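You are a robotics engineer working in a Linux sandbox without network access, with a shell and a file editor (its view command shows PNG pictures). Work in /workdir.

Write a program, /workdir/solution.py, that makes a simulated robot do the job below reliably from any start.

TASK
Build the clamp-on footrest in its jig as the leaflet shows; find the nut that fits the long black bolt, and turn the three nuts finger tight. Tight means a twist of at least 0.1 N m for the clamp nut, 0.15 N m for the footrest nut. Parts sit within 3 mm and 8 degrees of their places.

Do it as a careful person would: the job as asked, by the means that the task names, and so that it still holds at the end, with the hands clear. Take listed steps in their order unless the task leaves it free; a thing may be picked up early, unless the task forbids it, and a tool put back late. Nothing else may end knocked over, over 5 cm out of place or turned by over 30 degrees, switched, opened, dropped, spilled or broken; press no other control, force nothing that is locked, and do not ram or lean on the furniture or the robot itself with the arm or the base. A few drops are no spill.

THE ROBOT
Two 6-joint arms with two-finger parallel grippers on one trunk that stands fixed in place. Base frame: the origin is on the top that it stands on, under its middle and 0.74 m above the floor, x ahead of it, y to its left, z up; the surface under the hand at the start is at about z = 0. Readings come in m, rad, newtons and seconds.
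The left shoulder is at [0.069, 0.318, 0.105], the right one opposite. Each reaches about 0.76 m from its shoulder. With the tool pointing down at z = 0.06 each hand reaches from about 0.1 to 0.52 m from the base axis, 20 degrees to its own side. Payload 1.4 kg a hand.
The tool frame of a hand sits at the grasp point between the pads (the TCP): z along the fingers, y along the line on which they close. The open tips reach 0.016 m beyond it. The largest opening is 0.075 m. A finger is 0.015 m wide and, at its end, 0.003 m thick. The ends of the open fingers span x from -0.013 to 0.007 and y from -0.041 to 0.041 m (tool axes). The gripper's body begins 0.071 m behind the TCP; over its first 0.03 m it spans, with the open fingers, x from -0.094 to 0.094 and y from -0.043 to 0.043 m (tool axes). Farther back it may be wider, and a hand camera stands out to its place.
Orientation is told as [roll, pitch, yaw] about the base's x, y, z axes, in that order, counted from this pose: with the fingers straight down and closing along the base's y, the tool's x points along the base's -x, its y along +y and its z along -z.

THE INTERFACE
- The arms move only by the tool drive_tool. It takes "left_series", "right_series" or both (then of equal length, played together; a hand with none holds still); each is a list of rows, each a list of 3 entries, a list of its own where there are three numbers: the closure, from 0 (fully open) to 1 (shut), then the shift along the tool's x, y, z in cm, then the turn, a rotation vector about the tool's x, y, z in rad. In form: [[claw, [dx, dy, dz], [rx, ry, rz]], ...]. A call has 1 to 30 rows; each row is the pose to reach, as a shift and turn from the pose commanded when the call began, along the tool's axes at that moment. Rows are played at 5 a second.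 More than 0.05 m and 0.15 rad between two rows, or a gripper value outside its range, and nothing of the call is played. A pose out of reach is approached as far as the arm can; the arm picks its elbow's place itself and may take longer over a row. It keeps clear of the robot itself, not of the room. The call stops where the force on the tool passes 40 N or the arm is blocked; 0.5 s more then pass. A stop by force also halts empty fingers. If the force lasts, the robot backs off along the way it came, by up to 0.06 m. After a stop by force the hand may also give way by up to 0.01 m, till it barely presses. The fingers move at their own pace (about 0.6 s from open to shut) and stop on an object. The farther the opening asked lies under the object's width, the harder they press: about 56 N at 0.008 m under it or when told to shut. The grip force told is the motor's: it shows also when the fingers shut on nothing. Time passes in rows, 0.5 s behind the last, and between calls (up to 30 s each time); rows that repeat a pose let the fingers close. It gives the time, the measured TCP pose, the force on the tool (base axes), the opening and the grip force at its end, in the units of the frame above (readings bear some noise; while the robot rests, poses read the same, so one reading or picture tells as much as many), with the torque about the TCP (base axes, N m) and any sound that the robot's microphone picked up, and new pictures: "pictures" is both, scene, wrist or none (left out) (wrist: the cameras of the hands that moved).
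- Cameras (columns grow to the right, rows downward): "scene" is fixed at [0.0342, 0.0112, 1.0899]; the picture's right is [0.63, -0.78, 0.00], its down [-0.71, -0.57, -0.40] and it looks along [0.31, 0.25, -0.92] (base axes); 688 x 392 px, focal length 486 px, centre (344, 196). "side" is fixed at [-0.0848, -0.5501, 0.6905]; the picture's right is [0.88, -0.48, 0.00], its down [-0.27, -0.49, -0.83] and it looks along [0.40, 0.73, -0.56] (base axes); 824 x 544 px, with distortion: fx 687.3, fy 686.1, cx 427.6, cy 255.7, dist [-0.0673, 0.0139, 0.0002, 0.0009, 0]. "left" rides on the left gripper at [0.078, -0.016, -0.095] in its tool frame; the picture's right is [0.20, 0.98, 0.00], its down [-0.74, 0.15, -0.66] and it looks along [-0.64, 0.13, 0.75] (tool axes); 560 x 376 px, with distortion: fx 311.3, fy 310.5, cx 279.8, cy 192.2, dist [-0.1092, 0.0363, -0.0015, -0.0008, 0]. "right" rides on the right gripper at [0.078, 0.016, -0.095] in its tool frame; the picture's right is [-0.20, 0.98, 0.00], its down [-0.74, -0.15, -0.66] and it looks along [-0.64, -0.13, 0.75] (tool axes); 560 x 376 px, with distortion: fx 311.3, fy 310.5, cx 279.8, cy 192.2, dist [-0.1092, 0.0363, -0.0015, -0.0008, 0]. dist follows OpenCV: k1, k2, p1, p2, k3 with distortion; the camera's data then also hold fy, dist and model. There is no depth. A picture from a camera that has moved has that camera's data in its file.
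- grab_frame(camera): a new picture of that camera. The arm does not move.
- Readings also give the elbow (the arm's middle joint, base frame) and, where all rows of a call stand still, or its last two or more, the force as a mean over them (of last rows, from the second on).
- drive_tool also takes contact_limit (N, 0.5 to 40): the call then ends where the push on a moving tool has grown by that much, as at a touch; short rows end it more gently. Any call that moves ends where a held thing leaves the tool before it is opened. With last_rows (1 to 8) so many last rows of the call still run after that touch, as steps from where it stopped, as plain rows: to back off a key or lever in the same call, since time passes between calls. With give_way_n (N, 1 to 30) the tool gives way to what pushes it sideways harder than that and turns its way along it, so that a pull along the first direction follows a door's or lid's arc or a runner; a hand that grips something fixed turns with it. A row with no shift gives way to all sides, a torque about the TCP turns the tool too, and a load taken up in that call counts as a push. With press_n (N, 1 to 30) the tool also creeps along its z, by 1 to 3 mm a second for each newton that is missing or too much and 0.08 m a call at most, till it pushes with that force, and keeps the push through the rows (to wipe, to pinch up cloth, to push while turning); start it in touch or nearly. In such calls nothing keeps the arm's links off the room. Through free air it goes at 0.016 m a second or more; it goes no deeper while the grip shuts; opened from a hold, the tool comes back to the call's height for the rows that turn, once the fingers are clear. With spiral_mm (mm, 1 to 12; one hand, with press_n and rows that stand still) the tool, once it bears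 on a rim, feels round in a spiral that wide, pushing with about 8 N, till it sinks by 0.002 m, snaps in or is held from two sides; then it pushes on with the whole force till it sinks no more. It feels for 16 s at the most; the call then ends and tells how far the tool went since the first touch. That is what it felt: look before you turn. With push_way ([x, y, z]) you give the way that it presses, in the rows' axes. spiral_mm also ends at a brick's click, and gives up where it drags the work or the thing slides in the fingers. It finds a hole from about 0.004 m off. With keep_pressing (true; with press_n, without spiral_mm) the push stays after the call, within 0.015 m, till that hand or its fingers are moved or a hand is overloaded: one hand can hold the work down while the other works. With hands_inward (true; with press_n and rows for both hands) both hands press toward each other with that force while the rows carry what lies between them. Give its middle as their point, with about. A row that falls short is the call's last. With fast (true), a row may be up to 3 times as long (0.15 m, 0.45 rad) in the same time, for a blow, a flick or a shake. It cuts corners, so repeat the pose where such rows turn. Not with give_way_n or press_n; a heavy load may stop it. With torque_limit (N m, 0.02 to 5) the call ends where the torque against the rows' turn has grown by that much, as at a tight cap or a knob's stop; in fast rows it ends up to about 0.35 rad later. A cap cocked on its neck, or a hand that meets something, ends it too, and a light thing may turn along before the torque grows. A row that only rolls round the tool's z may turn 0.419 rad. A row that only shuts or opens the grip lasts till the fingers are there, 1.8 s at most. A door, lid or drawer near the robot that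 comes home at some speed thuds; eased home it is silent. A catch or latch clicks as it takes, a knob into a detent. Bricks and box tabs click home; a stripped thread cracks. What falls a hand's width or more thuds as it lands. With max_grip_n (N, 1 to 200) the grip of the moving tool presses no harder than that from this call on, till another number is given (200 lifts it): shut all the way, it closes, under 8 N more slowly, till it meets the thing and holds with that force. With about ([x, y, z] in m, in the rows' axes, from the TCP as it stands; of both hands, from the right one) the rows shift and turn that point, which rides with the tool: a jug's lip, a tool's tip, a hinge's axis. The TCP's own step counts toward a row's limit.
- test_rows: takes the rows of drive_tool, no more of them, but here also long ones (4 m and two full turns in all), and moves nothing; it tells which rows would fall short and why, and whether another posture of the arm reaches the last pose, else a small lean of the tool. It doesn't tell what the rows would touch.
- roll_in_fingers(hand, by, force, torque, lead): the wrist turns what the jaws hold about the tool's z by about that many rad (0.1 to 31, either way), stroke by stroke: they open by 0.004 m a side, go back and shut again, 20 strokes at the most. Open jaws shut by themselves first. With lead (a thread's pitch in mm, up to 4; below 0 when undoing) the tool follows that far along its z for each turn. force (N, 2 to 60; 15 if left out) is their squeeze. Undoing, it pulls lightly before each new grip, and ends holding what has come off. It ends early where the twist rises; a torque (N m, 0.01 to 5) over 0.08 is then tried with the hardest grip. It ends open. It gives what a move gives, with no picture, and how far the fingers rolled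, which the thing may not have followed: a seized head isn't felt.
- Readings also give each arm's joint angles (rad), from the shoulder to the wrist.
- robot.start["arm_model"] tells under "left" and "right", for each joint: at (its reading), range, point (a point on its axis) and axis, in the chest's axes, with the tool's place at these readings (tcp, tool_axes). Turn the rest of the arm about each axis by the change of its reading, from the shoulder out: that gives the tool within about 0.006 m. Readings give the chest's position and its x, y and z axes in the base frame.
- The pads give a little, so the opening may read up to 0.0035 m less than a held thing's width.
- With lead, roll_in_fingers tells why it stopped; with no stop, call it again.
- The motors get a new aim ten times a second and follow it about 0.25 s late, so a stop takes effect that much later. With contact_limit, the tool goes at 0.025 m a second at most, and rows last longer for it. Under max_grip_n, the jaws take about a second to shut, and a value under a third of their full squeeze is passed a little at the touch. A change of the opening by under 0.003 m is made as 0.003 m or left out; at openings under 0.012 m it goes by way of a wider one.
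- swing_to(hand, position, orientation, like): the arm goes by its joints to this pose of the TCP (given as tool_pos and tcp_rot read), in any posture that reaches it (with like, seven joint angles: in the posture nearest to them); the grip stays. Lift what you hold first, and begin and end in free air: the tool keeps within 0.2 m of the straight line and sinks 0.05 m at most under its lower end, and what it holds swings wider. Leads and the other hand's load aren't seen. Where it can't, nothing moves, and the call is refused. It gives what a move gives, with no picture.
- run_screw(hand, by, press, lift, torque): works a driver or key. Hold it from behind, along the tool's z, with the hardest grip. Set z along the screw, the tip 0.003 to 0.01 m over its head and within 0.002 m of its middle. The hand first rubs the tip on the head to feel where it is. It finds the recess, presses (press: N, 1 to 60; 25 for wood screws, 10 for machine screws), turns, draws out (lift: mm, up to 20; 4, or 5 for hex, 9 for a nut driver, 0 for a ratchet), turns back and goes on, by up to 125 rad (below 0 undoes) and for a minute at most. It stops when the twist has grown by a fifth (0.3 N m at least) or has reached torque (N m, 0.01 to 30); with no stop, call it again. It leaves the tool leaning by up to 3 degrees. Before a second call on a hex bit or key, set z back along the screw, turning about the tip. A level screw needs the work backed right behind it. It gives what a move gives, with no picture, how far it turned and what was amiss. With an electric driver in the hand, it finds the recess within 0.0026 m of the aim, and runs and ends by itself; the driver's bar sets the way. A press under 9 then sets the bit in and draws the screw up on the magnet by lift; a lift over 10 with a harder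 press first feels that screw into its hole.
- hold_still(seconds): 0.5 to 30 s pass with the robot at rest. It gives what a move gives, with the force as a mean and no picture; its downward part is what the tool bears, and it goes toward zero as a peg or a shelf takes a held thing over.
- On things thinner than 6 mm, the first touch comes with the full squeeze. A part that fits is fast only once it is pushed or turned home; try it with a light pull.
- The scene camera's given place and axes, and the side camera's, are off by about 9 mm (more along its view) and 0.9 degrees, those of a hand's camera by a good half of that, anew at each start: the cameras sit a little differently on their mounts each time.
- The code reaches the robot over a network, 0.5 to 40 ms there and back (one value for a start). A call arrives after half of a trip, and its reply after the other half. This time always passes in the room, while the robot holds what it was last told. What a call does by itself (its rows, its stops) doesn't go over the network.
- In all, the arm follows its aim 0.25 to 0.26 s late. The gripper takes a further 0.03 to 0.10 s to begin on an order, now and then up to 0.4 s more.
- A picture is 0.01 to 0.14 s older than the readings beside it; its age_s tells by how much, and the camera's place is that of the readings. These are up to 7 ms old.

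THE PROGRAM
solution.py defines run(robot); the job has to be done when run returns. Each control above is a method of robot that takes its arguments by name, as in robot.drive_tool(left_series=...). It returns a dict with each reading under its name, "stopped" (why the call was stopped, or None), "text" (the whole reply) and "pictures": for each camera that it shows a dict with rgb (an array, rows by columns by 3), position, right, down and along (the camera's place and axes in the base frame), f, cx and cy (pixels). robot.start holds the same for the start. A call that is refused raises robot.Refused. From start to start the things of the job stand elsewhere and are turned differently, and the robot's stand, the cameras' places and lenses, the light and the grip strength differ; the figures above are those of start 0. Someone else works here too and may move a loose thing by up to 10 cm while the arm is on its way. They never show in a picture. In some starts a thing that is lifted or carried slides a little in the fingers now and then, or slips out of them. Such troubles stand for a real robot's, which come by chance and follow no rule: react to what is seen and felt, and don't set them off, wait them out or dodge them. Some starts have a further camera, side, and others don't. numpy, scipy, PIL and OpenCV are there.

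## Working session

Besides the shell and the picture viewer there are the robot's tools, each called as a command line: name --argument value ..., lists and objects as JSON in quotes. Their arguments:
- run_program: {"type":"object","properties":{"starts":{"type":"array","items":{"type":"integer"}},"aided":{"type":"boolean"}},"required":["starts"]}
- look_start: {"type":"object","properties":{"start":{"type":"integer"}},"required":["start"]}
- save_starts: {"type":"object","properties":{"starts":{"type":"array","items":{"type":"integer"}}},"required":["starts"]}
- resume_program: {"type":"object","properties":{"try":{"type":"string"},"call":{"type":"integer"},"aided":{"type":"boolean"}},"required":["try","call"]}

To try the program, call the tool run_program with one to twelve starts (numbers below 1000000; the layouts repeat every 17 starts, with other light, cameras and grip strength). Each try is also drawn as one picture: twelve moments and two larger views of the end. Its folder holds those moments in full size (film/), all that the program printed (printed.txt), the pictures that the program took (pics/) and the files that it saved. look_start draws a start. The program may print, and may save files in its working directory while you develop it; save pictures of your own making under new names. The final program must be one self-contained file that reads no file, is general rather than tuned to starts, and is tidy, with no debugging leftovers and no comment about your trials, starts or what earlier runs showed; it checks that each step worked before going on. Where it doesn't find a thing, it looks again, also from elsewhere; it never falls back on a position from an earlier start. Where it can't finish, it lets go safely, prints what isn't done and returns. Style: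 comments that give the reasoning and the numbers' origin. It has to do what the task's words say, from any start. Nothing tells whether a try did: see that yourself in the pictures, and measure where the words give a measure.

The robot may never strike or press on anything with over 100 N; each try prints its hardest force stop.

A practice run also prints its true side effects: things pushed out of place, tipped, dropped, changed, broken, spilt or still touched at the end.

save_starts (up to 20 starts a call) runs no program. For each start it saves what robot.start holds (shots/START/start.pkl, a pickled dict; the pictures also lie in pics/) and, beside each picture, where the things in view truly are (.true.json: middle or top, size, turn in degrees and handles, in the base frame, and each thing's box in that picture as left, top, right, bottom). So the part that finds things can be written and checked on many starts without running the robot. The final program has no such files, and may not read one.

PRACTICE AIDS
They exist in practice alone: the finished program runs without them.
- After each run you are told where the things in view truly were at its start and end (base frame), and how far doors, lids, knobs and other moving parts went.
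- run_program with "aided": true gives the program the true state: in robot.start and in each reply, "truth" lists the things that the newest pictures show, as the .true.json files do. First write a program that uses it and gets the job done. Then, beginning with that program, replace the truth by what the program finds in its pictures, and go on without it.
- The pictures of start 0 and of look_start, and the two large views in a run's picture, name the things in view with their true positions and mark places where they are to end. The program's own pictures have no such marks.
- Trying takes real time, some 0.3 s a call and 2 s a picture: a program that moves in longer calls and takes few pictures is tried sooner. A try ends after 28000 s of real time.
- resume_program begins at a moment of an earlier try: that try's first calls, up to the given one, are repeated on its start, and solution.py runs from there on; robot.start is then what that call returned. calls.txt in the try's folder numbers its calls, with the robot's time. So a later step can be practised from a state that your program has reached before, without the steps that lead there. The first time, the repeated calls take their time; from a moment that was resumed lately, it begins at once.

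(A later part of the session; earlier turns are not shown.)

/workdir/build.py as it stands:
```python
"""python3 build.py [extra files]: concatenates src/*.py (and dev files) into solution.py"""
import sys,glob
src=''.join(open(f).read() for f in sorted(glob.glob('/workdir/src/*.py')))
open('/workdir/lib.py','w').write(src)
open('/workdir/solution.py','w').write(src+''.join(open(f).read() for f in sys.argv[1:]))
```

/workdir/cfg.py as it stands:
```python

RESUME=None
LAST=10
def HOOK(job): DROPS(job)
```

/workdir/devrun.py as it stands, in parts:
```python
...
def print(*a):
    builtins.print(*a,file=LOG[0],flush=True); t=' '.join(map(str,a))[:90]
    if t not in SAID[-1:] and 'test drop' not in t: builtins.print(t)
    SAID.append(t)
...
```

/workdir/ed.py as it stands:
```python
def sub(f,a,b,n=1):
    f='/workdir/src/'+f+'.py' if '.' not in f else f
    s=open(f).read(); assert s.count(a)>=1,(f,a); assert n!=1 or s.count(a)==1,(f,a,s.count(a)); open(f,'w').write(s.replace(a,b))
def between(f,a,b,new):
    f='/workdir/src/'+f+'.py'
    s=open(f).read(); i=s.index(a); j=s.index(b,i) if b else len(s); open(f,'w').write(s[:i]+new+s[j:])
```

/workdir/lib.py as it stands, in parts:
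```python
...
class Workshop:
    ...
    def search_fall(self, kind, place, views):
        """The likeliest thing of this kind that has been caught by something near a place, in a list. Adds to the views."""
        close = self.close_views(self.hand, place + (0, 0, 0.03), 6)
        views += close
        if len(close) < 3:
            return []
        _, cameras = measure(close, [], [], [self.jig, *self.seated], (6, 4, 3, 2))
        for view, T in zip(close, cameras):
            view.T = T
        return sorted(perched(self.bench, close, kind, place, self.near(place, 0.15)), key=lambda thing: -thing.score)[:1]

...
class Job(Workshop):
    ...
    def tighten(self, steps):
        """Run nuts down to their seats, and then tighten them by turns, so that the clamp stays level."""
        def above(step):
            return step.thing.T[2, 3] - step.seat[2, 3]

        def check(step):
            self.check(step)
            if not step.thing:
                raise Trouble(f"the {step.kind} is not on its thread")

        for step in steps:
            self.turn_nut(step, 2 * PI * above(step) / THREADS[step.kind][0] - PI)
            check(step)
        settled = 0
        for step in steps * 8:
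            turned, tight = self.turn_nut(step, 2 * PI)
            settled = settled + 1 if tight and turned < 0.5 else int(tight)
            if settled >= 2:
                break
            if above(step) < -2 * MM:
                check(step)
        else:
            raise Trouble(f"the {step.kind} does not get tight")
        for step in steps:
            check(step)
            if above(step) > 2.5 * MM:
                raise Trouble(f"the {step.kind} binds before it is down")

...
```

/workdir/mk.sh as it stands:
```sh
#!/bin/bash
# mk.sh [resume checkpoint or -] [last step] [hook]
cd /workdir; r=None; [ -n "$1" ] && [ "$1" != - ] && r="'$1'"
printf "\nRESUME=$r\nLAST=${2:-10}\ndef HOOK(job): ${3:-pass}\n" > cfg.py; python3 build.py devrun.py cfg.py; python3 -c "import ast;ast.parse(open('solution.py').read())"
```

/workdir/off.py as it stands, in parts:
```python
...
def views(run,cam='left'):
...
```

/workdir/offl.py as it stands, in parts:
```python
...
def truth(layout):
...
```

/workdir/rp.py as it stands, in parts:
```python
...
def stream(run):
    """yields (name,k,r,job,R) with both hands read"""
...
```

```bash
cd /workdir; ./mk.sh 035 8 "job.part('bolt').score=0; job.steps[5].done=job.steps[6].done=False; job.do(job.steps[6])"; grep -n "def which" -A12 dev.py; grep -n "def upgrade" -A12 dev.py
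```

```text
71:def which(start,prefix):
72-    import glob
73-    q=np.r_[start['left_joint angles'],start['right_joint angles']]; best=[]
74-    for f in glob.glob('/workdir/runs/%s*/s*.key'%(prefix or '')):
75-        t,k=pickle.load(open(f,'rb')); best.append((round(np.abs(k-q).sum()+abs(t-start['time'])/100,2),f[14:-4]))
76-    return min(best)[1]
77-def upgrade(job,first):
78-    if not hasattr(job,"dropped"): job.dropped={}
79-    job.lookouts=[]; job.bench.wary=0
80-    for h in job.hands:
81-        if h.sample: h.sample.crept=np.eye(4)
82-    if not hasattr(job,'failed'):
83-        job.failed=[]; job.last_seen={}; job.lying=None
77:def upgrade(job,first):
78-    if not hasattr(job,"dropped"): job.dropped={}
79-    job.lookouts=[]; job.bench.wary=0
80-    for h in job.hands:
81-        if h.sample: h.sample.crept=np.eye(4)
82-    if not hasattr(job,'failed'):
83-        job.failed=[]; job.last_seen={}; job.lying=None
84-        for i,s in enumerate(job.steps): s.aim=s.thing.T if s.thing else None; s.stuck=False; s.done=i<first
```

resume_program --try "035_start150" --call 646 --aided true

```text
start 150: the program ran to its end; ended at 2330 s after 323 calls; force stops 0; side effects: none; picture: runs/036_start150/film.png
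truly, at the start (base frame, m): clamp u-bolt middle [0.233, 0.385, 0.033], turned -90.0 degrees; long black footrest bolt middle [0.128, 0.44, 0.053], turned -114.0 degrees; crash bar tube middle [0.279, 0.323, 0.014], turned 96.0 degrees; clamp saddle middle [0.454, 0.169, 0.007], turned 159.0 degrees; footrest bracket middle [0.239, 0.134, 0.008], turned -94.0 degrees; footrest rubber middle [0.333, 0.448, 0.036], turned -110.0 degrees; footrest washer middle [0.382, 0.051, 0.002], turned -86.0 degrees; clamp nut middle [0.115, 0.165, 0.006], turned 88.0 degrees; clamp nut middle [0.314, -0.027, 0.006], turned 33.0 degrees; footrest nut middle [0.448, 0.069, 0.007], turned 66.0 degrees; large bezel middle [0.343, -0.185, 0.007], turned -90.0 degrees; warning bulb middle [0.223, -0.308, 0.016], turned -90.0 degrees; warning bulb middle [0.223, -0.266, 0.016], turned -90.0 degrees; leaflet middle [0.607, -0.355, 0.133], turned -90.0 degrees; speedometer middle [0.25, -0.19, 0.013], turned -90.0 degrees; leaflet middle [0.613, 0.222, 0.133], turned -93.0 degrees
truly, at the end (base frame, m): clamp u-bolt middle [0.348, 0.259, 0.042], turned -90.0 degrees; long black footrest bolt middle [0.348, 0.188, 0.099], turned -150.0 degrees; crash bar tube middle [0.348, 0.26, 0.034], turned 90.0 degrees; clamp saddle middle [0.349, 0.26, 0.049], turned -90.0 degrees; footrest bracket middle [0.349, 0.233, 0.059], turned -90.0 degrees; footrest rubber middle [0.333, 0.448, 0.036], turned -110.0 degrees; footrest washer middle [0.382, 0.051, 0.002], turned -86.0 degrees; clamp nut middle [0.348, 0.278, 0.074], turned 100.0 degrees; clamp nut middle [0.363, 0.213, 0.02], turned 169.0 degrees; footrest nut middle [0.448, 0.069, 0.007], turned 66.0 degrees; warning bulb middle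 [0.223, -0.308, 0.016], turned -90.0 degrees; warning bulb middle [0.223, -0.266, 0.016], turned -90.0 degrees; friction plate middle [0.275, -0.735, 0.012], turned -90.0 degrees; speedometer middle [0.25, -0.19, 0.013], turned -90.0 degrees; friction plate middle [0.142, -0.735, 0.012], turned -90.0 degrees; large bezel middle [0.343, -0.185, 0.007], turned -90.0 degrees
resumed 035_start150/s7
Trouble: the clamp nut is not on its thread
Trouble: the clamp nut is out of reach
FAILED clamp nut given up after 8 tries
```

```bash
cd /workdir; cut -c1-260 runs/036_start150/notes.txt | head -40; sed -n 86,135p runs/035_start150/notes.txt | cut -c1-140 | grep -n "" | sed -n 18,50p; python3 - <<'E'
from rp import *
run='runs/035_start150'; i=0
for n,k,r,job,R in stream(run):
    if n.startswith('note'): continue
    i+=1
    if i in (535,600,620,630,636,640,646):
        J=truth(150)[1]; print(i,[(np.round((np.array(t['centre'])-J)*1000),t['tilt']) for t in r.get('truth',[]) if t['name']=='clamp nut'])
    if i>646: break
E
```

```text
resumed 035_start150/s7
 seated bolt 0.63 [-0.3,-0.7,0.6] tilt 0.22
 over 0.74 [-1.0,3.0,0.0]
 at [0.3,0.3,0.6] 89.2 [-1.2, -0.1, 1.6]
 righted [-2.9,0.8,60.4] [-4.4, 2.9, 0.4]
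 seated bolt 0.70 [0.5,1.1,0.1] tilt 0.01
 strokes pitch -0.5 [6.54 4.28]
Trouble: the clamp nut is not on its thread
 seated clamp nut 0.15 [-1.7,1.8,2.3] tilt 0.00
 seated clamp nut 0.16 [-3.1,0.4,3.4] tilt 0.00
 seated clamp nut 0.67 [0.2,-0.2,6.4] tilt 0.00
seek clamp nut 0.14 7 [('[363.3,212.4,19.7]', 0.56, 'P'), ('[400.4,405.3,7.7]', 0.43, ''), ('[312.5,370.9,5.5]', 0.39, '')]
inspect clamp nut 5 [0.5  0.38] clamp nut [357.7,212.9,22.5] 1.8 P F
inspect clamp nut 5 [0.48 0.35] clamp nut [357.9,211.9,21.3] 1.75 P F
Trouble: the clamp nut is out of reach
 seated clamp nut 0.64 [0.2,-0.5,6.3] tilt 0.00
inspect clamp nut 5 [0.48 0.31] clamp nut [357.6,213.1,21.1] 1.79 P F
inspect clamp nut 5 [0.46 0.37] clamp nut [356.8,212.3,20.7] 1.94 P F
Trouble: the clamp nut is out of reach
 seated clamp nut 0.60 [0.3,-0.6,6.5] tilt 0.00
inspect clamp nut 5 [0.5  0.41] clamp nut [357.7,213.1,21.7] 1.82 P F
inspect clamp nut 5 [0.48 0.36] clamp nut [358.0,212.1,20.4] 1.81 P F
Trouble: the clamp nut is out of reach
 seated clamp nut 0.63 [0.2,-0.6,6.4] tilt 0.00
inspect clamp nut 5 [0.48 0.39] clamp nut [357.7,213.3,21.0] 1.78 P F
inspect clamp nut 5 [0.52 0.34] clamp nut [357.6,212.4,20.5] 1.84 P F
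Trouble: the clamp nut is out of reach
 seated clamp nut 0.59 [0.2,-0.4,6.3] tilt 0.00
inspect clamp nut 5 [0.49 0.32] clamp nut [357.5,213.2,21.1] 1.81 P F
inspect clamp nut 5 [0.48 0.3 ] clamp nut [357.3,212.9,20.1] 1.86 P F
Trouble: the clamp nut is out of reach
 seated clamp nut 0.64 [0.2,-0.5,6.2] tilt 0.00
inspect clamp nut 5 [0.49 0.31] clamp nut [357.7,213.1,21.1] 1.81 P F
inspect clamp nut 5 [0.48 0.37] clamp nut [358.4,211.4,21.5] 1.84 P F
Trouble: the clamp nut is out of reach
 seated clamp nut 0.64 [0.2,-0.6,6.5] tilt 0.00
inspect clamp nut 5 [0.48 0.4 ] clamp nut [357.6,213.3,20.8] 1.81 P F
inspect clamp nut 5 [0.42 0.33] clamp nut [357.1,212.3,20.7] 1.94 P F
Trouble: the clamp nut is out of reach
FAILED clamp nut given up after 8 tries
18:TROUBLE dropped at [336.9,225.9,145.7]
19: seated clamp nut 0.20 [2.0,-2.1,-3.2] tilt 0.00
20: seated clamp nut 0.13 [-3.2,-0.7,-0.7] tilt 0.00
21:inspect clamp nut 3 [0.5  0.37] clamp nut [314.2,-27.6,0.0] 0.0  
22:clamp nut plan 0.01 pitch 0.0 [-1.1,0.0,20.0] slant 0
23: over 0.52 [-0.5,0.0,0.0]
24: at [-0.5,0.4,-0.6] 5.5 [2.6, -2.8, 1.0]
25: held 0.60 0.60 -1.0 -1.0
26: sight 0.61 S [-1.0,0.1,0.1] [-0.3,-55.7,-1.3] arm [0.9,-0.9,0.1] [1.1,-0.5,-1.2]
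27: sight 0.44 S [0.5,-0.2,-1.0] [-0.7,-7.9,1.1] arm [0.5,-0.2,0.3] [1.2,-0.2,-1.2]
28:  miss [1.0,1.2,-0.3]
29: sight 0.46  [0.0,-0.0,-0.1] [-0.3,-0.3,0.6] arm [1.1,0.3,0.6] [1.1,-0.0,-1.2]
30:  miss [-0.1,0.1,0.0]
31:  caught [0.3,0.1,2.9] 0 [2.4, 0.0, 6.2]
32:  caught [0.4,-0.3,2.9] 1 [-0.4, 0.3, 5.3]
33: sight 0.35 S [1.9,-0.3,-3.0] [-1.2,-16.9,-2.7] arm [1.1,0.3,0.0] [1.7,-0.2,-1.1]
34:  in False [0.0,0.0,0.0] [-0.9,1.9,-7.1]
35: sight 0.31 S [-0.3,-0.1,0.4] [-0.4,-8.0,-1.3] arm [1.0,0.1,0.6] [1.8,-0.4,-1.3] [0.4,1.4,-0.7]
36: sight 0.29 S [-2.1,0.1,-0.2] [-0.9,-449.6,0.0] arm [1.2,0.0,0.1] [0.2,1.8,-0.8] [1.7,0.1,0.2]
37:  miss [-0.3,-0.4,-8.7]
38: sight 0.18 S [0.1,0.1,0.7] [-0.3,5.1,-2.3] arm [0.1,0.2,0.9] [1.7,0.0,0.2] [0.6,2.0,-0.2]
39:  miss [-0.7,-0.7,1.4]
40:  caught [1.5,0.3,1.8] 0 [1.3, 1.4, 3.8]
41:  caught [1.6,0.1,1.8] 1 [-0.2, 2.2, 4.4]
42: sight 0.21  [-0.1,0.0,0.2] [-0.5,-0.1,-2.0] arm [0.5,0.3,0.1] [0.7,2.1,0.2] [1.4,0.2,0.0]
43:  in True [0.0,0.0,0.0] [-1.1,1.2,-1.9]
44: nut on [1.2,6.8,71.2,1000.0] 6
45: seated clamp nut 0.59 [0.8,0.5,6.3] tilt 0.01
46:checkpoint 6 call 535
47:seek clamp nut 0.14 7 [('[337.3,229.2,66.8]', 0.67, 'P'), ('[311.9,396.6,5.5]', 0.39, ''), ('[394.0,373.2,5.5]', 0.37, '')]
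48:inspect clamp nut 5 [0.68 0.51] clamp nut [337.2,229.4,62.1] 0.01 P 
49:clamp nut plan 1.29 pitch -1.1 [-7.2,0.0,17.5] slant 0
50: over 0.38 [-0.5,-1.0,0.0]
535 [(array([-11.,  -3.,  67.]), 0), (array([ 1.,  8., 75.]), 1)]
600 [(array([-11.,  -1., 100.]), 2), (array([ 6., 19., 69.]), 103)]
620 [(array([-70., 209.,   6.]), 0), (array([ 6., 19., 69.]), 103)]
630 [(array([-0., 45., 81.]), 1), (array([ 6., 19., 69.]), 103)]
636 [(array([ 2., 51., 72.]), 8), (array([ 7., 23., 70.]), 106)]
640 [(array([ 2., 51., 72.]), 8), (array([ 7., 23., 70.]), 106)]
646 [(array([ 2., 51., 72.]), 8), (array([ 7., 23., 70.]), 106)]
```

```bash
cd /workdir; ./mk.sh - 10; python3 final.py v/final_test.py
```

```text
unused in search_fall {'views'}
2841 lines
```

run_program --starts '[137,171,172,173,174,175,176,177,178,179]' --aided true

```text
start 137: the program ran to its end; ended at 2224 s after 957 calls; force stops 0; side effects: none; picture: runs/037_start137/film.png
truly, at the start (base frame, m): clamp u-bolt middle [0.233, 0.585, 0.033], turned -90.0 degrees; long black footrest bolt middle [0.11, 0.542, 0.053], turned -129.0 degrees; crash bar tube middle [0.45, 0.552, 0.014], turned -168.0 degrees; clamp saddle middle [0.327, 0.663, 0.007], turned -71.0 degrees; footrest bracket middle [0.233, 0.436, 0.013], turned -88.0 degrees; footrest rubber middle [0.407, 0.654, 0.036], turned 130.0 degrees; footrest washer middle [0.456, 0.351, 0.002], turned -81.0 degrees; clamp nut middle [0.355, 0.2, 0.006], turned 100.0 degrees; clamp nut middle [0.186, 0.241, 0.006], turned 103.0 degrees; footrest nut middle [0.151, 0.398, 0.007], turned -30.0 degrees; leaflet middle [0.607, -0.155, 0.133], turned -90.0 degrees; friction plate middle [0.408, -0.535, 0.012], turned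 -90.0 degrees; warning bulb middle [0.223, -0.066, 0.016], turned -90.0 degrees; large bezel middle [0.343, 0.015, 0.007], turned -90.0 degrees; speedometer middle [0.25, 0.01, 0.013], turned -90.0 degrees; oversize nut middle [0.313, 0.305, 0.008], turned -50.0 degrees
truly, at the end (base frame, m): clamp u-bolt middle [0.348, 0.46, 0.043], turned -90.0 degrees; long black footrest bolt middle [0.348, 0.388, 0.099], turned -155.0 degrees; crash bar tube middle [0.349, 0.459, 0.034], turned -90.0 degrees; clamp saddle middle [0.349, 0.459, 0.049], turned -90.0 degrees; footrest bracket middle [0.348, 0.433, 0.059], turned -91.0 degrees; footrest rubber middle [0.348, 0.388, 0.098], turned 143.0 degrees; footrest washer middle [0.348, 0.388, 0.135], turned 174.0 degrees; clamp nut middle [0.348, 0.441, 0.067], turned 95.0 degrees; clamp nut middle [0.348, 0.479, 0.067], turned 101.0 degrees; footrest nut middle [0.348, 0.388, 0.144], turned -24.0 degrees; friction plate middle [0.275, -0.535, 0.012], turned -90.0 degrees; friction plate middle [0.408, -0.535, 0.012], turned -90.0 degrees; lifter plate middle [0.138, -0.646, 0.013], turned -90.0 degrees; oversize nut middle [0.313, 0.305, 0.008], turned -50.0 degrees; undersize nut middle [0.313, 0.245, 0.007], turned -70.0 degrees; friction plate middle [0.141, -0.757, 0.012], turned -90.0 degrees
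truly, parts that move: light switch rocker turns from -7 (shut) to 7 (open) degrees: 7 at the start, 7 to 7 on the way, 7 at the end
DONE

start 171: the program ran to its end; ended at 2419 s after 1074 calls; force stops 0; side effects: none; picture: runs/037_start171/film.png
truly, at the start (base frame, m): clamp u-bolt middle [0.233, 0.585, 0.033], turned -90.0 degrees; long black footrest bolt middle [0.11, 0.542, 0.053], turned -129.0 degrees; crash bar tube middle [0.45, 0.552, 0.014], turned -168.0 degrees; clamp saddle middle [0.327, 0.663, 0.007], turned -71.0 degrees; footrest bracket middle [0.233, 0.436, 0.013], turned -88.0 degrees; footrest rubber middle [0.407, 0.654, 0.036], turned 130.0 degrees; footrest washer middle [0.456, 0.351, 0.002], turned -81.0 degrees; clamp nut middle [0.355, 0.2, 0.006], turned 100.0 degrees; clamp nut middle [0.186, 0.241, 0.006], turned 103.0 degrees; footrest nut middle [0.151, 0.398, 0.007], turned -30.0 degrees; leaflet middle [0.607, -0.155, 0.133], turned -90.0 degrees; warning bulb middle [0.223, -0.15, 0.016], turned -90.0 degrees; friction plate middle [0.408, -0.535, 0.012], turned -90.0 degrees; warning bulb middle [0.223, -0.108, 0.016], turned -90.0 degrees; warning bulb middle [0.223, -0.066, 0.016], turned -90.0 degrees; large bezel middle [0.343, 0.015, 0.007], turned -90.0 degrees
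truly, at the end (base frame, m): clamp u-bolt middle [0.348, 0.46, 0.043], turned -91.0 degrees; long black footrest bolt middle [0.348, 0.388, 0.099], turned -155.0 degrees; crash bar tube middle [0.347, 0.459, 0.034], turned -90.0 degrees; clamp saddle middle [0.349, 0.459, 0.049], turned -91.0 degrees; footrest bracket middle [0.348, 0.433, 0.059], turned -91.0 degrees; footrest rubber middle [0.348, 0.387, 0.098], turned 137.0 degrees; footrest washer middle [0.348, 0.387, 0.135], turned 167.0 degrees; clamp nut middle [0.348, 0.441, 0.067], turned 95.0 degrees; clamp nut middle [0.348, 0.479, 0.067], turned 96.0 degrees; footrest nut middle [0.348, 0.388, 0.144], turned -23.0 degrees; friction plate middle [0.275, -0.535, 0.012], turned -90.0 degrees; friction plate middle [0.408, -0.535, 0.012], turned -90.0 degrees; lifter plate middle [0.138, -0.646, 0.013], turned -90.0 degrees; oversize nut middle [0.313, 0.305, 0.008], turned -50.0 degrees; undersize nut middle [0.313, 0.245, 0.007], turned -70.0 degrees; friction plate middle [0.141, -0.757, 0.012], turned -90.0 degrees
DONE

start 172: the program ran to its end; ended at 2417 s after 1121 calls; force stops 0; side effects: none; picture: runs/037_start172/film.png
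truly, at the start (base frame, m): clamp u-bolt middle [0.233, 0.285, 0.033], turned -90.0 degrees; long black footrest bolt middle [0.251, 0.389, 0.053], turned -72.0 degrees; crash bar tube middle [0.416, 0.323, 0.014], turned -4.0 degrees; clamp saddle middle [0.466, 0.082, 0.007], turned -88.0 degrees; footrest bracket middle [0.231, 0.045, 0.009], turned -79.0 degrees; footrest rubber middle [0.177, 0.221, 0.036], turned -83.0 degrees; footrest washer middle [0.435, -0.028, 0.002], turned -62.0 degrees; clamp nut middle [0.274, 0.21, 0.006], turned 7.0 degrees; clamp nut middle [0.165, -0.003, 0.006], turned 143.0 degrees; footrest nut middle [0.434, -0.106, 0.007], turned 32.0 degrees; large bezel middle [0.343, -0.285, 0.007], turned -90.0 degrees; small bezel middle [0.338, -0.203, 0.007], turned -90.0 degrees; speedometer middle [0.25, -0.29, 0.013], turned -90.0 degrees; fuel gauge middle [0.25, -0.211, 0.013], turned -90.0 degrees; warning bulb middle [0.223, -0.366, 0.016], turned -90.0 degrees; leaflet middle [0.604, 0.165, 0.133], turned -94.0 degrees
truly, at the end (base frame, m): clamp u-bolt middle [0.348, 0.159, 0.043], turned -91.0 degrees; long black footrest bolt middle [0.348, 0.088, 0.099], turned -155.0 degrees; crash bar tube middle [0.347, 0.16, 0.034], turned -90.0 degrees; clamp saddle middle [0.349, 0.16, 0.049], turned -91.0 degrees; footrest bracket middle [0.349, 0.133, 0.059], turned -91.0 degrees; footrest rubber middle [0.348, 0.088, 0.098], turned -130.0 degrees; footrest washer middle [0.348, 0.088, 0.135], turned -94.0 degrees; clamp nut middle [0.348, 0.141, 0.067], turned 18.0 degrees; clamp nut middle [0.348, 0.179, 0.067], turned -75.0 degrees; footrest nut middle [0.348, 0.088, 0.143], turned 61.0 degrees; warning bulb middle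 [0.223, -0.366, 0.016], turned -90.0 degrees; speedometer middle [0.25, -0.29, 0.013], turned -90.0 degrees; large bezel middle [0.343, -0.285, 0.007], turned -90.0 degrees; fuel gauge middle [0.25, -0.211, 0.013], turned -90.0 degrees; small bezel middle [0.338, -0.203, 0.007], turned -90.0 degrees; leaflet middle [0.607, -0.455, 0.133], turned -90.0 degrees
DONE

start 173: the program ran to its end; ended at 2653 s after 1418 calls; force stops 0; side effects: none; picture: runs/037_start173/film.png
truly, at the start (base frame, m): clamp u-bolt middle [0.233, 0.385, 0.033], turned -90.0 degrees; long black footrest bolt middle [0.197, 0.475, 0.053], turned -104.0 degrees; crash bar tube middle [0.401, 0.464, 0.014], turned 122.0 degrees; clamp saddle middle [0.139, 0.384, 0.007], turned 140.0 degrees; footrest bracket middle [0.252, 0.139, 0.009], turned -87.0 degrees; footrest rubber middle [0.267, 0.474, 0.036], turned -94.0 degrees; footrest washer middle [0.39, 0.053, 0.002], turned -100.0 degrees; clamp nut middle [0.155, 0.309, 0.006], turned 24.0 degrees; clamp nut middle [0.038, 0.131, 0.006], turned -94.0 degrees; footrest nut middle [0.213, 0.042, 0.007], turned -10.0 degrees; large bezel middle [0.343, -0.185, 0.007], turned -90.0 degrees; warning bulb middle [0.223, -0.308, 0.016], turned -90.0 degrees; warning bulb middle [0.223, -0.266, 0.016], turned -90.0 degrees; warning bulb middle [0.223, -0.35, 0.016], turned -90.0 degrees; leaflet middle [0.607, -0.355, 0.133], turned -90.0 degrees; speedometer middle [0.25, -0.19, 0.013], turned -90.0 degrees
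truly, at the end (base frame, m): clamp u-bolt middle [0.348, 0.26, 0.043], turned -90.0 degrees; long black footrest bolt middle [0.348, 0.188, 0.099], turned 145.0 degrees; crash bar tube middle [0.349, 0.26, 0.034], turned 90.0 degrees; clamp saddle middle [0.348, 0.259, 0.049], turned -90.0 degrees; footrest bracket middle [0.348, 0.233, 0.059], turned -91.0 degrees; footrest rubber middle [0.348, 0.187, 0.098], turned -113.0 degrees; footrest washer middle [0.348, 0.187, 0.135], turned -140.0 degrees; clamp nut middle [0.348, 0.279, 0.067], turned 61.0 degrees; clamp nut middle [0.348, 0.241, 0.067], turned 104.0 degrees; footrest nut middle [0.348, 0.188, 0.144], turned -55.0 degrees; warning bulb middle [0.223, -0.35, 0.016], turned -90.0 degrees; warning bulb middle [0.223, -0.308, 0.016], turned -90.0 degrees; warning bulb middle [0.223, -0.266, 0.016], turned -90.0 degrees; friction plate middle [0.275, -0.735, 0.012], turned -90.0 degrees; friction plate middle [0.142, -0.735, 0.012], turned -90.0 degrees; speedometer middle [0.25, -0.19, 0.013], turned -90.0 degrees
Trouble: the left arm stopped: stopped in row 9 (left hand): the held thing left the tool;
TROUBLE dropped at [112.2,417.1,147.4]
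Trouble: the left arm stopped: stopped in row 5 (left hand): the held thing left the tool;
TROUBLE dropped at [252.7,113.1,106.3]
DONE

start 174: the program ran to its end; ended at 2368 s after 1049 calls; force stops 0; side effects: none; picture: runs/037_start174/film.png
truly, at the start (base frame, m): clamp u-bolt middle [0.233, 0.285, 0.033], turned -90.0 degrees; long black footrest bolt middle [0.363, 0.369, 0.053], turned -113.0 degrees; crash bar tube middle [0.13, 0.135, 0.014], turned 4.0 degrees; clamp saddle middle [0.433, 0.28, 0.007], turned 56.0 degrees; footrest bracket middle [0.231, 0.159, 0.012], turned -84.0 degrees; footrest rubber middle [0.471, 0.101, 0.036], turned 73.0 degrees; footrest washer middle [0.466, 0.011, 0.002], turned -81.0 degrees; clamp nut middle [0.329, -0.124, 0.006], turned -173.0 degrees; clamp nut middle [0.149, -0.02, 0.006], turned 33.0 degrees; footrest nut middle [0.257, -0.051, 0.007], turned -105.0 degrees; large bezel middle [0.343, -0.285, 0.007], turned -90.0 degrees; small bezel middle [0.338, -0.203, 0.007], turned -90.0 degrees; speedometer middle [0.25, -0.29, 0.013], turned -90.0 degrees; fuel gauge middle [0.25, -0.211, 0.013], turned -90.0 degrees; warning bulb middle [0.223, -0.366, 0.016], turned -90.0 degrees; warning bulb middle [0.223, -0.45, 0.016], turned -90.0 degrees
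truly, at the end (base frame, m): clamp u-bolt middle [0.348, 0.159, 0.043], turned -91.0 degrees; long black footrest bolt middle [0.348, 0.088, 0.099], turned -95.0 degrees; crash bar tube middle [0.348, 0.159, 0.034], turned 90.0 degrees; clamp saddle middle [0.349, 0.159, 0.049], turned -91.0 degrees; footrest bracket middle [0.348, 0.133, 0.059], turned -91.0 degrees; footrest rubber middle [0.348, 0.087, 0.098], turned 1.0 degrees; footrest washer middle [0.348, 0.087, 0.135], turned -19.0 degrees; clamp nut middle [0.348, 0.141, 0.067], turned 127.0 degrees; clamp nut middle [0.348, 0.179, 0.067], turned -133.0 degrees; footrest nut middle [0.348, 0.088, 0.144], turned -9.0 degrees; warning bulb middle [0.223, -0.45, 0.016], turned -90.0 degrees; warning bulb middle [0.223, -0.408, 0.016], turned -90.0 degrees; warning bulb middle [0.223, -0.366, 0.016], turned -90.0 degrees; speedometer middle [0.25, -0.29, 0.013], turned -90.0 degrees; large bezel middle [0.343, -0.285, 0.007], turned -90.0 degrees; fuel gauge middle [0.25, -0.211, 0.013], turned -90.0 degrees
Trouble: the saddle has moved
DONE

start 175: the program ran to its end; ended at 2684 s after 1250 calls; force stops 0; side effects: none; picture: runs/037_start175/film.png
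truly, at the start (base frame, m): clamp u-bolt middle [0.233, 0.385, 0.033], turned -90.0 degrees; long black footrest bolt middle [0.233, 0.474, 0.053], turned -55.0 degrees; crash bar tube middle [0.362, 0.328, 0.014], turned -80.0 degrees; clamp saddle middle [0.473, 0.432, 0.007], turned 122.0 degrees; footrest bracket middle [0.215, 0.139, 0.009], turned -78.0 degrees; footrest rubber middle [0.414, 0.473, 0.036], turned 4.0 degrees; footrest washer middle [0.392, 0.087, 0.01], turned -129.0 degrees; clamp nut middle [0.144, 0.385, 0.006], turned -47.0 degrees; clamp nut middle [0.055, 0.103, 0.006], turned 19.0 degrees; footrest nut middle [0.113, 0.23, 0.007], turned 171.0 degrees; large bezel middle [0.343, -0.185, 0.007], turned -90.0 degrees; warning bulb middle [0.223, -0.308, 0.016], turned -90.0 degrees; warning bulb middle [0.223, -0.266, 0.016], turned -90.0 degrees; warning bulb middle [0.223, -0.35, 0.016], turned -90.0 degrees; leaflet middle [0.607, -0.355, 0.133], turned -90.0 degrees; speedometer middle [0.25, -0.19, 0.013], turned -90.0 degrees
truly, at the end (base frame, m): clamp u-bolt middle [0.348, 0.26, 0.043], turned -90.0 degrees; long black footrest bolt middle [0.348, 0.188, 0.099], turned -95.0 degrees; crash bar tube middle [0.348, 0.26, 0.034], turned -90.0 degrees; clamp saddle middle [0.348, 0.26, 0.049], turned 90.0 degrees; footrest bracket middle [0.348, 0.233, 0.059], turned -90.0 degrees; footrest rubber middle [0.348, 0.187, 0.098], turned -122.0 degrees; footrest washer middle [0.348, 0.187, 0.135], turned 3.0 degrees; clamp nut middle [0.348, 0.241, 0.067], turned -56.0 degrees; clamp nut middle [0.348, 0.279, 0.067], turned -114.0 degrees; footrest nut middle [0.348, 0.188, 0.144], turned 10.0 degrees; warning bulb middle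 [0.223, -0.35, 0.016], turned -90.0 degrees; warning bulb middle [0.223, -0.308, 0.016], turned -90.0 degrees; warning bulb middle [0.223, -0.266, 0.016], turned -90.0 degrees; friction plate middle [0.275, -0.735, 0.012], turned -90.0 degrees; friction plate middle [0.142, -0.735, 0.012], turned -90.0 degrees; speedometer middle [0.25, -0.19, 0.013], turned -90.0 degrees
Trouble: something is in the fingers' way at the clamp nut
Trouble: the fingers missed the clamp nut: they read 0.0 mm
DONE

start 176: the program ran to its end; ended at 2331 s after 1031 calls; force stops 0; side effects: none; picture: runs/037_start176/film.png
truly, at the start (base frame, m): clamp u-bolt middle [0.233, 0.285, 0.033], turned -90.0 degrees; long black footrest bolt middle [0.24, 0.382, 0.053], turned -120.0 degrees; crash bar tube middle [0.418, 0.356, 0.014], turned -76.0 degrees; clamp saddle middle [0.141, 0.199, 0.007], turned -100.0 degrees; footrest bracket middle [0.251, 0.161, 0.011], turned -86.0 degrees; footrest rubber middle [0.459, 0.082, 0.036], turned 153.0 degrees; footrest washer middle [0.375, 0.016, 0.002], turned -87.0 degrees; clamp nut middle [0.164, 0.34, 0.006], turned 40.0 degrees; clamp nut middle [0.247, 0.008, 0.006], turned 46.0 degrees; footrest nut middle [0.454, -0.05, 0.007], turned -17.0 degrees; large bezel middle [0.343, -0.285, 0.007], turned -90.0 degrees; small bezel middle [0.338, -0.203, 0.007], turned -90.0 degrees; speedometer middle [0.25, -0.29, 0.013], turned -90.0 degrees; fuel gauge middle [0.25, -0.211, 0.013], turned -90.0 degrees; warning bulb middle [0.223, -0.366, 0.016], turned -90.0 degrees; warning bulb middle [0.223, -0.408, 0.016], turned -90.0 degrees
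truly, at the end (base frame, m): clamp u-bolt middle [0.348, 0.16, 0.043], turned -90.0 degrees; long black footrest bolt middle [0.348, 0.088, 0.099], turned 145.0 degrees; crash bar tube middle [0.348, 0.16, 0.034], turned -90.0 degrees; clamp saddle middle [0.349, 0.16, 0.049], turned -90.0 degrees; footrest bracket middle [0.349, 0.133, 0.059], turned -91.0 degrees; footrest rubber middle [0.348, 0.088, 0.098], turned 81.0 degrees; footrest washer middle [0.348, 0.088, 0.135], turned -117.0 degrees; clamp nut middle [0.348, 0.179, 0.067], turned 76.0 degrees; clamp nut middle [0.348, 0.141, 0.067], turned 31.0 degrees; footrest nut middle [0.348, 0.088, 0.144], turned -8.0 degrees; warning bulb middle [0.223, -0.45, 0.016], turned -90.0 degrees; warning bulb middle [0.223, -0.408, 0.016], turned -90.0 degrees; warning bulb middle [0.223, -0.366, 0.016], turned -90.0 degrees; speedometer middle [0.25, -0.29, 0.013], turned -90.0 degrees; large bezel middle [0.343, -0.285, 0.007], turned -90.0 degrees; fuel gauge middle [0.25, -0.211, 0.013], turned -90.0 degrees
DONE

start 177: the program ran to its end; ended at 2249 s after 977 calls; force stops 0; side effects: none; picture: runs/037_start177/film.png
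truly, at the start (base frame, m): clamp u-bolt middle [0.233, 0.585, 0.033], turned -90.0 degrees; long black footrest bolt middle [0.19, 0.564, 0.053], turned -81.0 degrees; crash bar tube middle [0.123, 0.575, 0.014], turned -177.0 degrees; clamp saddle middle [0.15, 0.468, 0.007], turned -82.0 degrees; footrest bracket middle [0.241, 0.318, 0.003], turned -94.0 degrees; footrest rubber middle [0.461, 0.526, 0.036], turned 162.0 degrees; footrest washer middle [0.47, 0.308, 0.002], turned -119.0 degrees; clamp nut middle [0.268, 0.172, 0.006], turned -163.0 degrees; clamp nut middle [0.394, 0.168, 0.006], turned 97.0 degrees; footrest nut middle [0.451, 0.24, 0.007], turned -169.0 degrees; oversize nut middle [0.313, 0.305, 0.008], turned -50.0 degrees; undersize nut middle [0.313, 0.245, 0.007], turned -70.0 degrees; small bezel middle [0.338, 0.097, 0.007], turned -90.0 degrees; leaflet middle [0.607, -0.155, 0.133], turned -90.0 degrees; warning bulb middle [0.223, -0.15, 0.016], turned -90.0 degrees; friction plate middle [0.408, -0.535, 0.012], turned -90.0 degrees
truly, at the end (base frame, m): clamp u-bolt middle [0.348, 0.46, 0.043], turned -90.0 degrees; long black footrest bolt middle [0.348, 0.388, 0.099], turned 145.0 degrees; crash bar tube middle [0.348, 0.46, 0.034], turned 90.0 degrees; clamp saddle middle [0.348, 0.46, 0.049], turned -90.0 degrees; footrest bracket middle [0.348, 0.433, 0.059], turned -90.0 degrees; footrest rubber middle [0.348, 0.388, 0.098], turned 75.0 degrees; footrest washer middle [0.348, 0.388, 0.135], turned 168.0 degrees; clamp nut middle [0.348, 0.441, 0.067], turned -175.0 degrees; clamp nut middle [0.348, 0.479, 0.067], turned 34.0 degrees; footrest nut middle [0.348, 0.388, 0.144], turned -68.0 degrees; friction plate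 middle [0.275, -0.535, 0.012], turned -90.0 degrees; friction plate middle [0.142, -0.535, 0.012], turned -90.0 degrees; friction plate middle [0.408, -0.535, 0.012], turned -90.0 degrees; lifter plate middle [0.138, -0.646, 0.013], turned -90.0 degrees; oversize nut middle [0.313, 0.305, 0.008], turned -50.0 degrees; undersize nut middle [0.313, 0.245, 0.007], turned -70.0 degrees
DONE

start 178: the program ran to its end; ended at 2367 s after 1076 calls; force stops 0; side effects: none; picture: runs/037_start178/film.png
truly, at the start (base frame, m): clamp u-bolt middle [0.233, 0.285, 0.033], turned -90.0 degrees; long black footrest bolt middle [0.2, 0.35, 0.053], turned -104.0 degrees; crash bar tube middle [0.462, 0.234, 0.014], turned -175.0 degrees; clamp saddle middle [0.323, 0.368, 0.007], turned 6.0 degrees; footrest bracket middle [0.229, 0.13, 0.013], turned -99.0 degrees; footrest rubber middle [0.465, 0.381, 0.036], turned 129.0 degrees; footrest washer middle [0.475, -0.014, 0.002], turned -97.0 degrees; clamp nut middle [0.269, 0.236, 0.006], turned -27.0 degrees; clamp nut middle [0.258, -0.056, 0.006], turned 112.0 degrees; footrest nut middle [0.482, 0.13, 0.007], turned -38.0 degrees; large bezel middle [0.343, -0.285, 0.007], turned -90.0 degrees; small bezel middle [0.338, -0.203, 0.007], turned -90.0 degrees; speedometer middle [0.25, -0.29, 0.013], turned -90.0 degrees; fuel gauge middle [0.25, -0.211, 0.013], turned -90.0 degrees; warning bulb middle [0.223, -0.366, 0.016], turned -90.0 degrees; warning bulb middle [0.223, -0.408, 0.016], turned -90.0 degrees
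truly, at the end (base frame, m): clamp u-bolt middle [0.348, 0.16, 0.043], turned -91.0 degrees; long black footrest bolt middle [0.348, 0.088, 0.099], turned 145.0 degrees; crash bar tube middle [0.347, 0.16, 0.034], turned 90.0 degrees; clamp saddle middle [0.348, 0.16, 0.049], turned -91.0 degrees; footrest bracket middle [0.348, 0.133, 0.059], turned -91.0 degrees; footrest rubber middle [0.348, 0.087, 0.098], turned 14.0 degrees; footrest washer middle [0.348, 0.087, 0.135], turned -67.0 degrees; clamp nut middle [0.348, 0.141, 0.067], turned -69.0 degrees; clamp nut middle [0.348, 0.179, 0.067], turned 112.0 degrees; footrest nut middle [0.348, 0.088, 0.144], turned -128.0 degrees; warning bulb middle [0.223, -0.45, 0.016], turned -90.0 degrees; warning bulb middle [0.223, -0.408, 0.016], turned -90.0 degrees; warning bulb middle [0.223, -0.366, 0.016], turned -90.0 degrees; speedometer middle [0.25, -0.29, 0.013], turned -90.0 degrees; large bezel middle [0.343, -0.285, 0.007], turned -90.0 degrees; fuel gauge middle [0.25, -0.211, 0.013], turned -90.0 degrees
DONE

start 179: the program ran to its end; ended at 2469 s after 1181 calls; force stops 0; side effects: none; picture: runs/037_start179/film.png
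truly, at the start (base frame, m): clamp u-bolt middle [0.233, 0.285, 0.033], turned -90.0 degrees; long black footrest bolt middle [0.148, 0.335, 0.053], turned -119.0 degrees; crash bar tube middle [0.447, 0.186, 0.014], turned 9.0 degrees; clamp saddle middle [0.358, 0.345, 0.007], turned 158.0 degrees; footrest bracket middle [0.211, 0.049, 0.009], turned -94.0 degrees; footrest rubber middle [0.265, 0.391, 0.036], turned 131.0 degrees; footrest washer middle [0.382, -0.003, 0.008], turned -90.0 degrees; clamp nut middle [0.451, 0.097, 0.006], turned -62.0 degrees; clamp nut middle [0.349, -0.116, 0.006], turned 9.0 degrees; footrest nut middle [0.453, -0.125, 0.007], turned -40.0 degrees; large bezel middle [0.343, -0.285, 0.007], turned -90.0 degrees; small bezel middle [0.338, -0.203, 0.007], turned -90.0 degrees; speedometer middle [0.25, -0.29, 0.013], turned -90.0 degrees; fuel gauge middle [0.25, -0.211, 0.013], turned -90.0 degrees; warning bulb middle [0.223, -0.366, 0.016], turned -90.0 degrees; warning bulb middle [0.223, -0.408, 0.016], turned -90.0 degrees
truly, at the end (base frame, m): clamp u-bolt middle [0.348, 0.16, 0.043], turned -90.0 degrees; long black footrest bolt middle [0.348, 0.088, 0.099], turned -155.0 degrees; crash bar tube middle [0.348, 0.16, 0.034], turned 90.0 degrees; clamp saddle middle [0.348, 0.16, 0.049], turned 89.0 degrees; footrest bracket middle [0.348, 0.133, 0.059], turned -90.0 degrees; footrest rubber middle [0.348, 0.088, 0.098], turned 152.0 degrees; footrest washer middle [0.348, 0.088, 0.135], turned -148.0 degrees; clamp nut middle [0.347, 0.141, 0.067], turned -86.0 degrees; clamp nut middle [0.348, 0.179, 0.067], turned 162.0 degrees; footrest nut middle [0.348, 0.088, 0.144], turned -84.0 degrees; warning bulb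 middle [0.223, -0.45, 0.016], turned -90.0 degrees; warning bulb middle [0.223, -0.408, 0.016], turned -90.0 degrees; warning bulb middle [0.223, -0.366, 0.016], turned -90.0 degrees; speedometer middle [0.25, -0.29, 0.013], turned -90.0 degrees; large bezel middle [0.343, -0.285, 0.007], turned -90.0 degrees; fuel gauge middle [0.25, -0.211, 0.013], turned -90.0 degrees
Trouble: something is in the fingers' way at the bolt
Trouble: the footrest nut has moved
DONE
```

```bash
cd /workdir; cp -r src old/src_037; for s in 175 179 174; do echo == $s; grep -v "^ sight\|^  miss" runs/037_start$s/notes.txt | grep -B5 -A6 "^Trouble" | cut -c1-150; done; cat t46.py | head -20; python3 t46.py 037 2>&1 | cut -c1-200
```

```text
== 175
checkpoint 6 call 431
inspect clamp nut 3 [0.54 0.34] clamp nut [49.4,106.4,0.0] 0.0  
clamp nut plan 0.00 pitch -0.1 [-1.7,0.0,20.5] slant 0
 over 0.64 [-2.0,0.0,0.0]
 at [-0.3,0.6,8.1] 5.5 [1.2, 1.1, 1.6]
Trouble: something is in the fingers' way at the clamp nut
 seated clamp nut 0.72 [-0.3,-0.1,6.1] tilt 0.00
inspect clamp nut 3 [0.57 0.37] clamp nut [49.4,106.8,0.0] 0.0  
clamp nut plan 0.17 pitch -0.5 [-4.2,0.0,21.1] slant 0
 over 0.58 [-1.5,-3.5,0.0]
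 at [0.2,-0.4,-0.4] 5.4 [-0.1, -1.1, 1.6]
Trouble: the fingers missed the clamp nut: they read 0.0 mm
 seated clamp nut 0.68 [-0.5,-0.3,6.1] tilt 0.00
inspect clamp nut 3 [0.02 0.03] puck [44.4,99.8,0.0] 0.0  
seek clamp nut 0.14 4 [('[110.6,186.9,5.5]', 0.93, ''), ('[-63.3,58.5,7.7]', 0.13, ''), ('[90.2,-31.5,5.5]', 0.03, '')]
inspect clamp nut 3 [0.56 0.39] clamp nut [110.4,188.1,0.0] 0.0  
clamp nut plan 0.33 pitch 0.3 [0.8,0.0,21.1] slant 0
 over 0.54 [1.0,0.5,0.0]
== 179
checkpoint 0 call 100
inspect bolt 3 [0.7] bolt [148.6,336.4,0.0] 0.0  
bolt plan 0.84 pitch -0.4 [-4.0,0.0,103.7] slant 1
 over 0.61 [-2.0,-5.0,0.0]
 at [14.0,1.9,18.5] 87.9 [-0.3, -1.1, 9.1]
Trouble: something is in the fingers' way at the bolt
inspect bolt 3 [0.66] bolt [149.3,337.0,0.0] 0.0  
bolt plan 0.66 pitch -0.2 [-2.9,-0.8,60.4] slant 2
 over 0.61 [-0.5,1.5,0.0]
 at [-1.2,0.4,10.9] 45.0 [1.7, 1.3, 1.5]
Trouble: something is in the fingers' way at the bolt
inspect bolt 3 [0.63] bolt [150.0,338.6,-0.0] 0.0  
bolt plan 1.18 pitch -0.6 [-4.7,-1.3,90.4] slant 2
 over 0.49 [-3.0,-5.0,0.0]
 at [1.4,-0.6,-0.1] 74.9 [0.5, -2.9, 1.4]
 held 0.65 0.54 3.5 -1.0
  in True [0.0,0.0,0.0] [0.6,-0.7,1.5]
--
 seated washer 0.84 [0.4,-0.5,-0.3] tilt 0.01
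checkpoint 9 call 890
inspect footrest nut 3 [0.4  0.63 0.44 0.5 ] footrest nut [450.1,-124.8,0.0] 0.0  
footrest nut plan 0.36 pitch -0.6 [-5.1,0.0,21.4] slant 0
 over 0.37 [4.5,-5.0,0.0]
Trouble: the footrest nut has moved
inspect footrest nut 3 [0.35 0.61 0.46 0.51] footrest nut [452.9,-128.4,0.0] 0.0  
footrest nut plan 0.45 pitch -0.7 [-5.6,0.0,21.0] slant 0
 over 0.71 [-1.0,1.0,0.0]
 at [-0.3,-0.1,-0.4] 5.8 [1.7, -4.7, -1.5]
 held 0.57 0.55 0.5 -0.5
  in True [0.0,0.0,0.0] [0.9,-1.2,-0.9]
== 174
 seated tube 0.80 [0.3,0.9,-0.2] tilt 0.00
checkpoint 3 call 255
inspect saddle 3 [0.75] saddle [434.6,279.6,-0.0] 0.0  
saddle plan 0.04 pitch -0.3 [-3.4,0.0,21.6] slant 0
 over 0.07 [4.0,-2.0,0.0]
Trouble: the saddle has moved
inspect saddle 3 [0.05] saddle [443.3,275.4,0.0] 0.0  
seek saddle 0.14 5 [('[471.4,240.7,7.0]', 1.1, ''), ('[468.6,243.3,11.1]', 0.6, ''), ('[423.6,451.7,7.0]', 0.47, '')]
inspect saddle 3 [0.76] saddle [472.0,241.0,0.0] 0.0  
saddle plan 0.04 pitch -0.3 [-3.4,0.0,21.6] slant 0
 over 0.81 [-0.5,0.5,0.0]
 at [0.4,0.0,-0.6] 5.9 [0.2, 0.5, 2.5]
import glob,pickle,sys,collections,numpy as np
for run in sorted(glob.glob('runs/'+sys.argv[1]+'*')):
    f=open(run+'/log.pkl','rb'); S=[]; F=0
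    while True:
        try: n,k,r=pickle.load(f)
        except EOFError: break
        for key in r:
            if 'sound' in key or 'heard' in key: S.append((round(r['time']),r[key]))
        if 'left_force' in r: F=max(F,np.linalg.norm(r['left_force']),np.linalg.norm(r['right_force']))
    print(run[5:],round(F),S[:6])
037_start137 9 []
037_start171 9 []
037_start172 9 []
037_start173 12 [(650, 'thud')]
037_start174 12 []
037_start175 13 []
037_start176 12 []
037_start177 10 []
037_start178 12 []
037_start179 10 []
```

```bash
cd /workdir; for r in runs/037_*; do echo ${r:9} "pokes failed:" $(grep -c "in False" $r/notes.txt) "borne:" $(grep -c borne $r/notes.txt) "nut on rows:" $(grep "nut on" $r/notes.txt | awk '{print $NF}' | tr '\n' ' ') "bolt looks:" $(grep -c "seated bolt" $r/notes.txt) "last:" $(grep -a "  T " $r/notes.txt | awk -F'  T ' '{print $NF}' | awk '{print $1"/"$4}' | tr '\n' ' '); done
```

```text
start137 pokes failed: 0 borne: 0 nut on rows: 18 10 15 bolt looks: 1 last: 0.93/m0.02 1.18/m0.06 1.95/m0.07 0.12/m0.09 0.23/m-0.10 1.09/m-0.08 0.06/m-0.10 0.47/m0.09 0.89/m-0.17 0.07/m-0.28
start171 pokes failed: 2 borne: 0 nut on rows: 11 11 16 bolt looks: 1 last: 1.96/m0.09 1.31/m0.05 1.95/m0.06 0.24/m0.06 0.11/m-0.19 1.06/m-0.09 0.06/m-0.10 1.03/m-0.33 0.07/m-0.30 0.05/m-0.14
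start172 pokes failed: 0 borne: 0 nut on rows: 0 11 16 bolt looks: 1 last: 0.10/m0.04 1.06/m0.04 0.27/m0.08 3.13/m0.05 0.50/m-0.05 1.76/m-0.06 0.04/m0.07 0.94/m-0.14 0.11/m-0.30 0.05/m-0.20
start173 pokes failed: 0 borne: 0 nut on rows: 15 9 17 bolt looks: 1 last: 0.39/m0.07 0.90/m0.07 0.26/m0.13 1.33/m0.06 0.67/m0.03 2.36/m-0.13 0.04/m0.03 0.83/m-0.13 0.05/m-0.17 0.05/m-0.12
start174 pokes failed: 0 borne: 0 nut on rows: 15 18 14 bolt looks: 1 last: 0.34/m0.05 3.06/m0.04 0.34/m0.09 3.06/m0.06 0.97/m-0.05 1.73/m-0.11 0.04/m0.06 0.94/m-0.15 0.05/m-0.20 0.05/m-0.10
start175 pokes failed: 1 borne: 0 nut on rows: 18 7 15 bolt looks: 1 last: 1.05/m0.02 0.99/m0.04 0.78/m0.05 2.02/m0.04 0.54/m0.05 0.59/m-0.11 0.05/m0.04 0.93/m-0.12 0.04/m-0.12 0.05/m-0.19
start176 pokes failed: 0 borne: 0 nut on rows: 16 18 16 bolt looks: 1 last: 1.70/m0.08 2.06/m0.08 1.67/m0.08 3.09/m0.09 0.89/m-0.04 2.24/m-0.04 0.04/m0.04 0.15/m0.04 0.77/m-0.07 0.10/m-0.26
start177 pokes failed: 0 borne: 0 nut on rows: 9 15 17 bolt looks: 1 last: 1.75/m0.07 0.56/m0.10 0.75/m0.05 0.53/m0.07 1.81/m-0.03 1.82/m-0.09 0.04/m0.08 1.36/m0.07 1.66/m-0.08 0.08/m-0.24
start178 pokes failed: 0 borne: 0 nut on rows: 5 11 13 bolt looks: 1 last: 0.95/m0.05 1.78/m0.06 1.90/m0.04 0.72/m0.05 1.86/m-0.06 0.85/m-0.10 0.04/m-0.01 0.08/m-0.31 0.06/m-0.36 0.05/m-0.20
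start179 pokes failed: 0 borne: 0 nut on rows: 12 18 11 bolt looks: 1 last: 0.14/m0.05 2.46/m0.06 0.06/m0.08 0.36/m0.09 2.00/m0.08 1.38/m-0.03 0.04/m-0.01 0.87/m0.10 0.36/m-0.19 0.07/m-0.42
```

```bash
cd /workdir; cat > e.py <<'E'
from ed import *
sub('k_job','''        settled = 0
''','''        settled = 0     # how many strokes in a row have ended tight, all but the first of them at once
''')
sub('k_job','''            if settled >= 2:''','''            if settled > len(steps):''')
sub('j_work','''        views += close
''','''        views.extend(close)
''')
E
python3 e.py; ./mk.sh - 10 "DROPS(job)"
```

```text
(no output)
```

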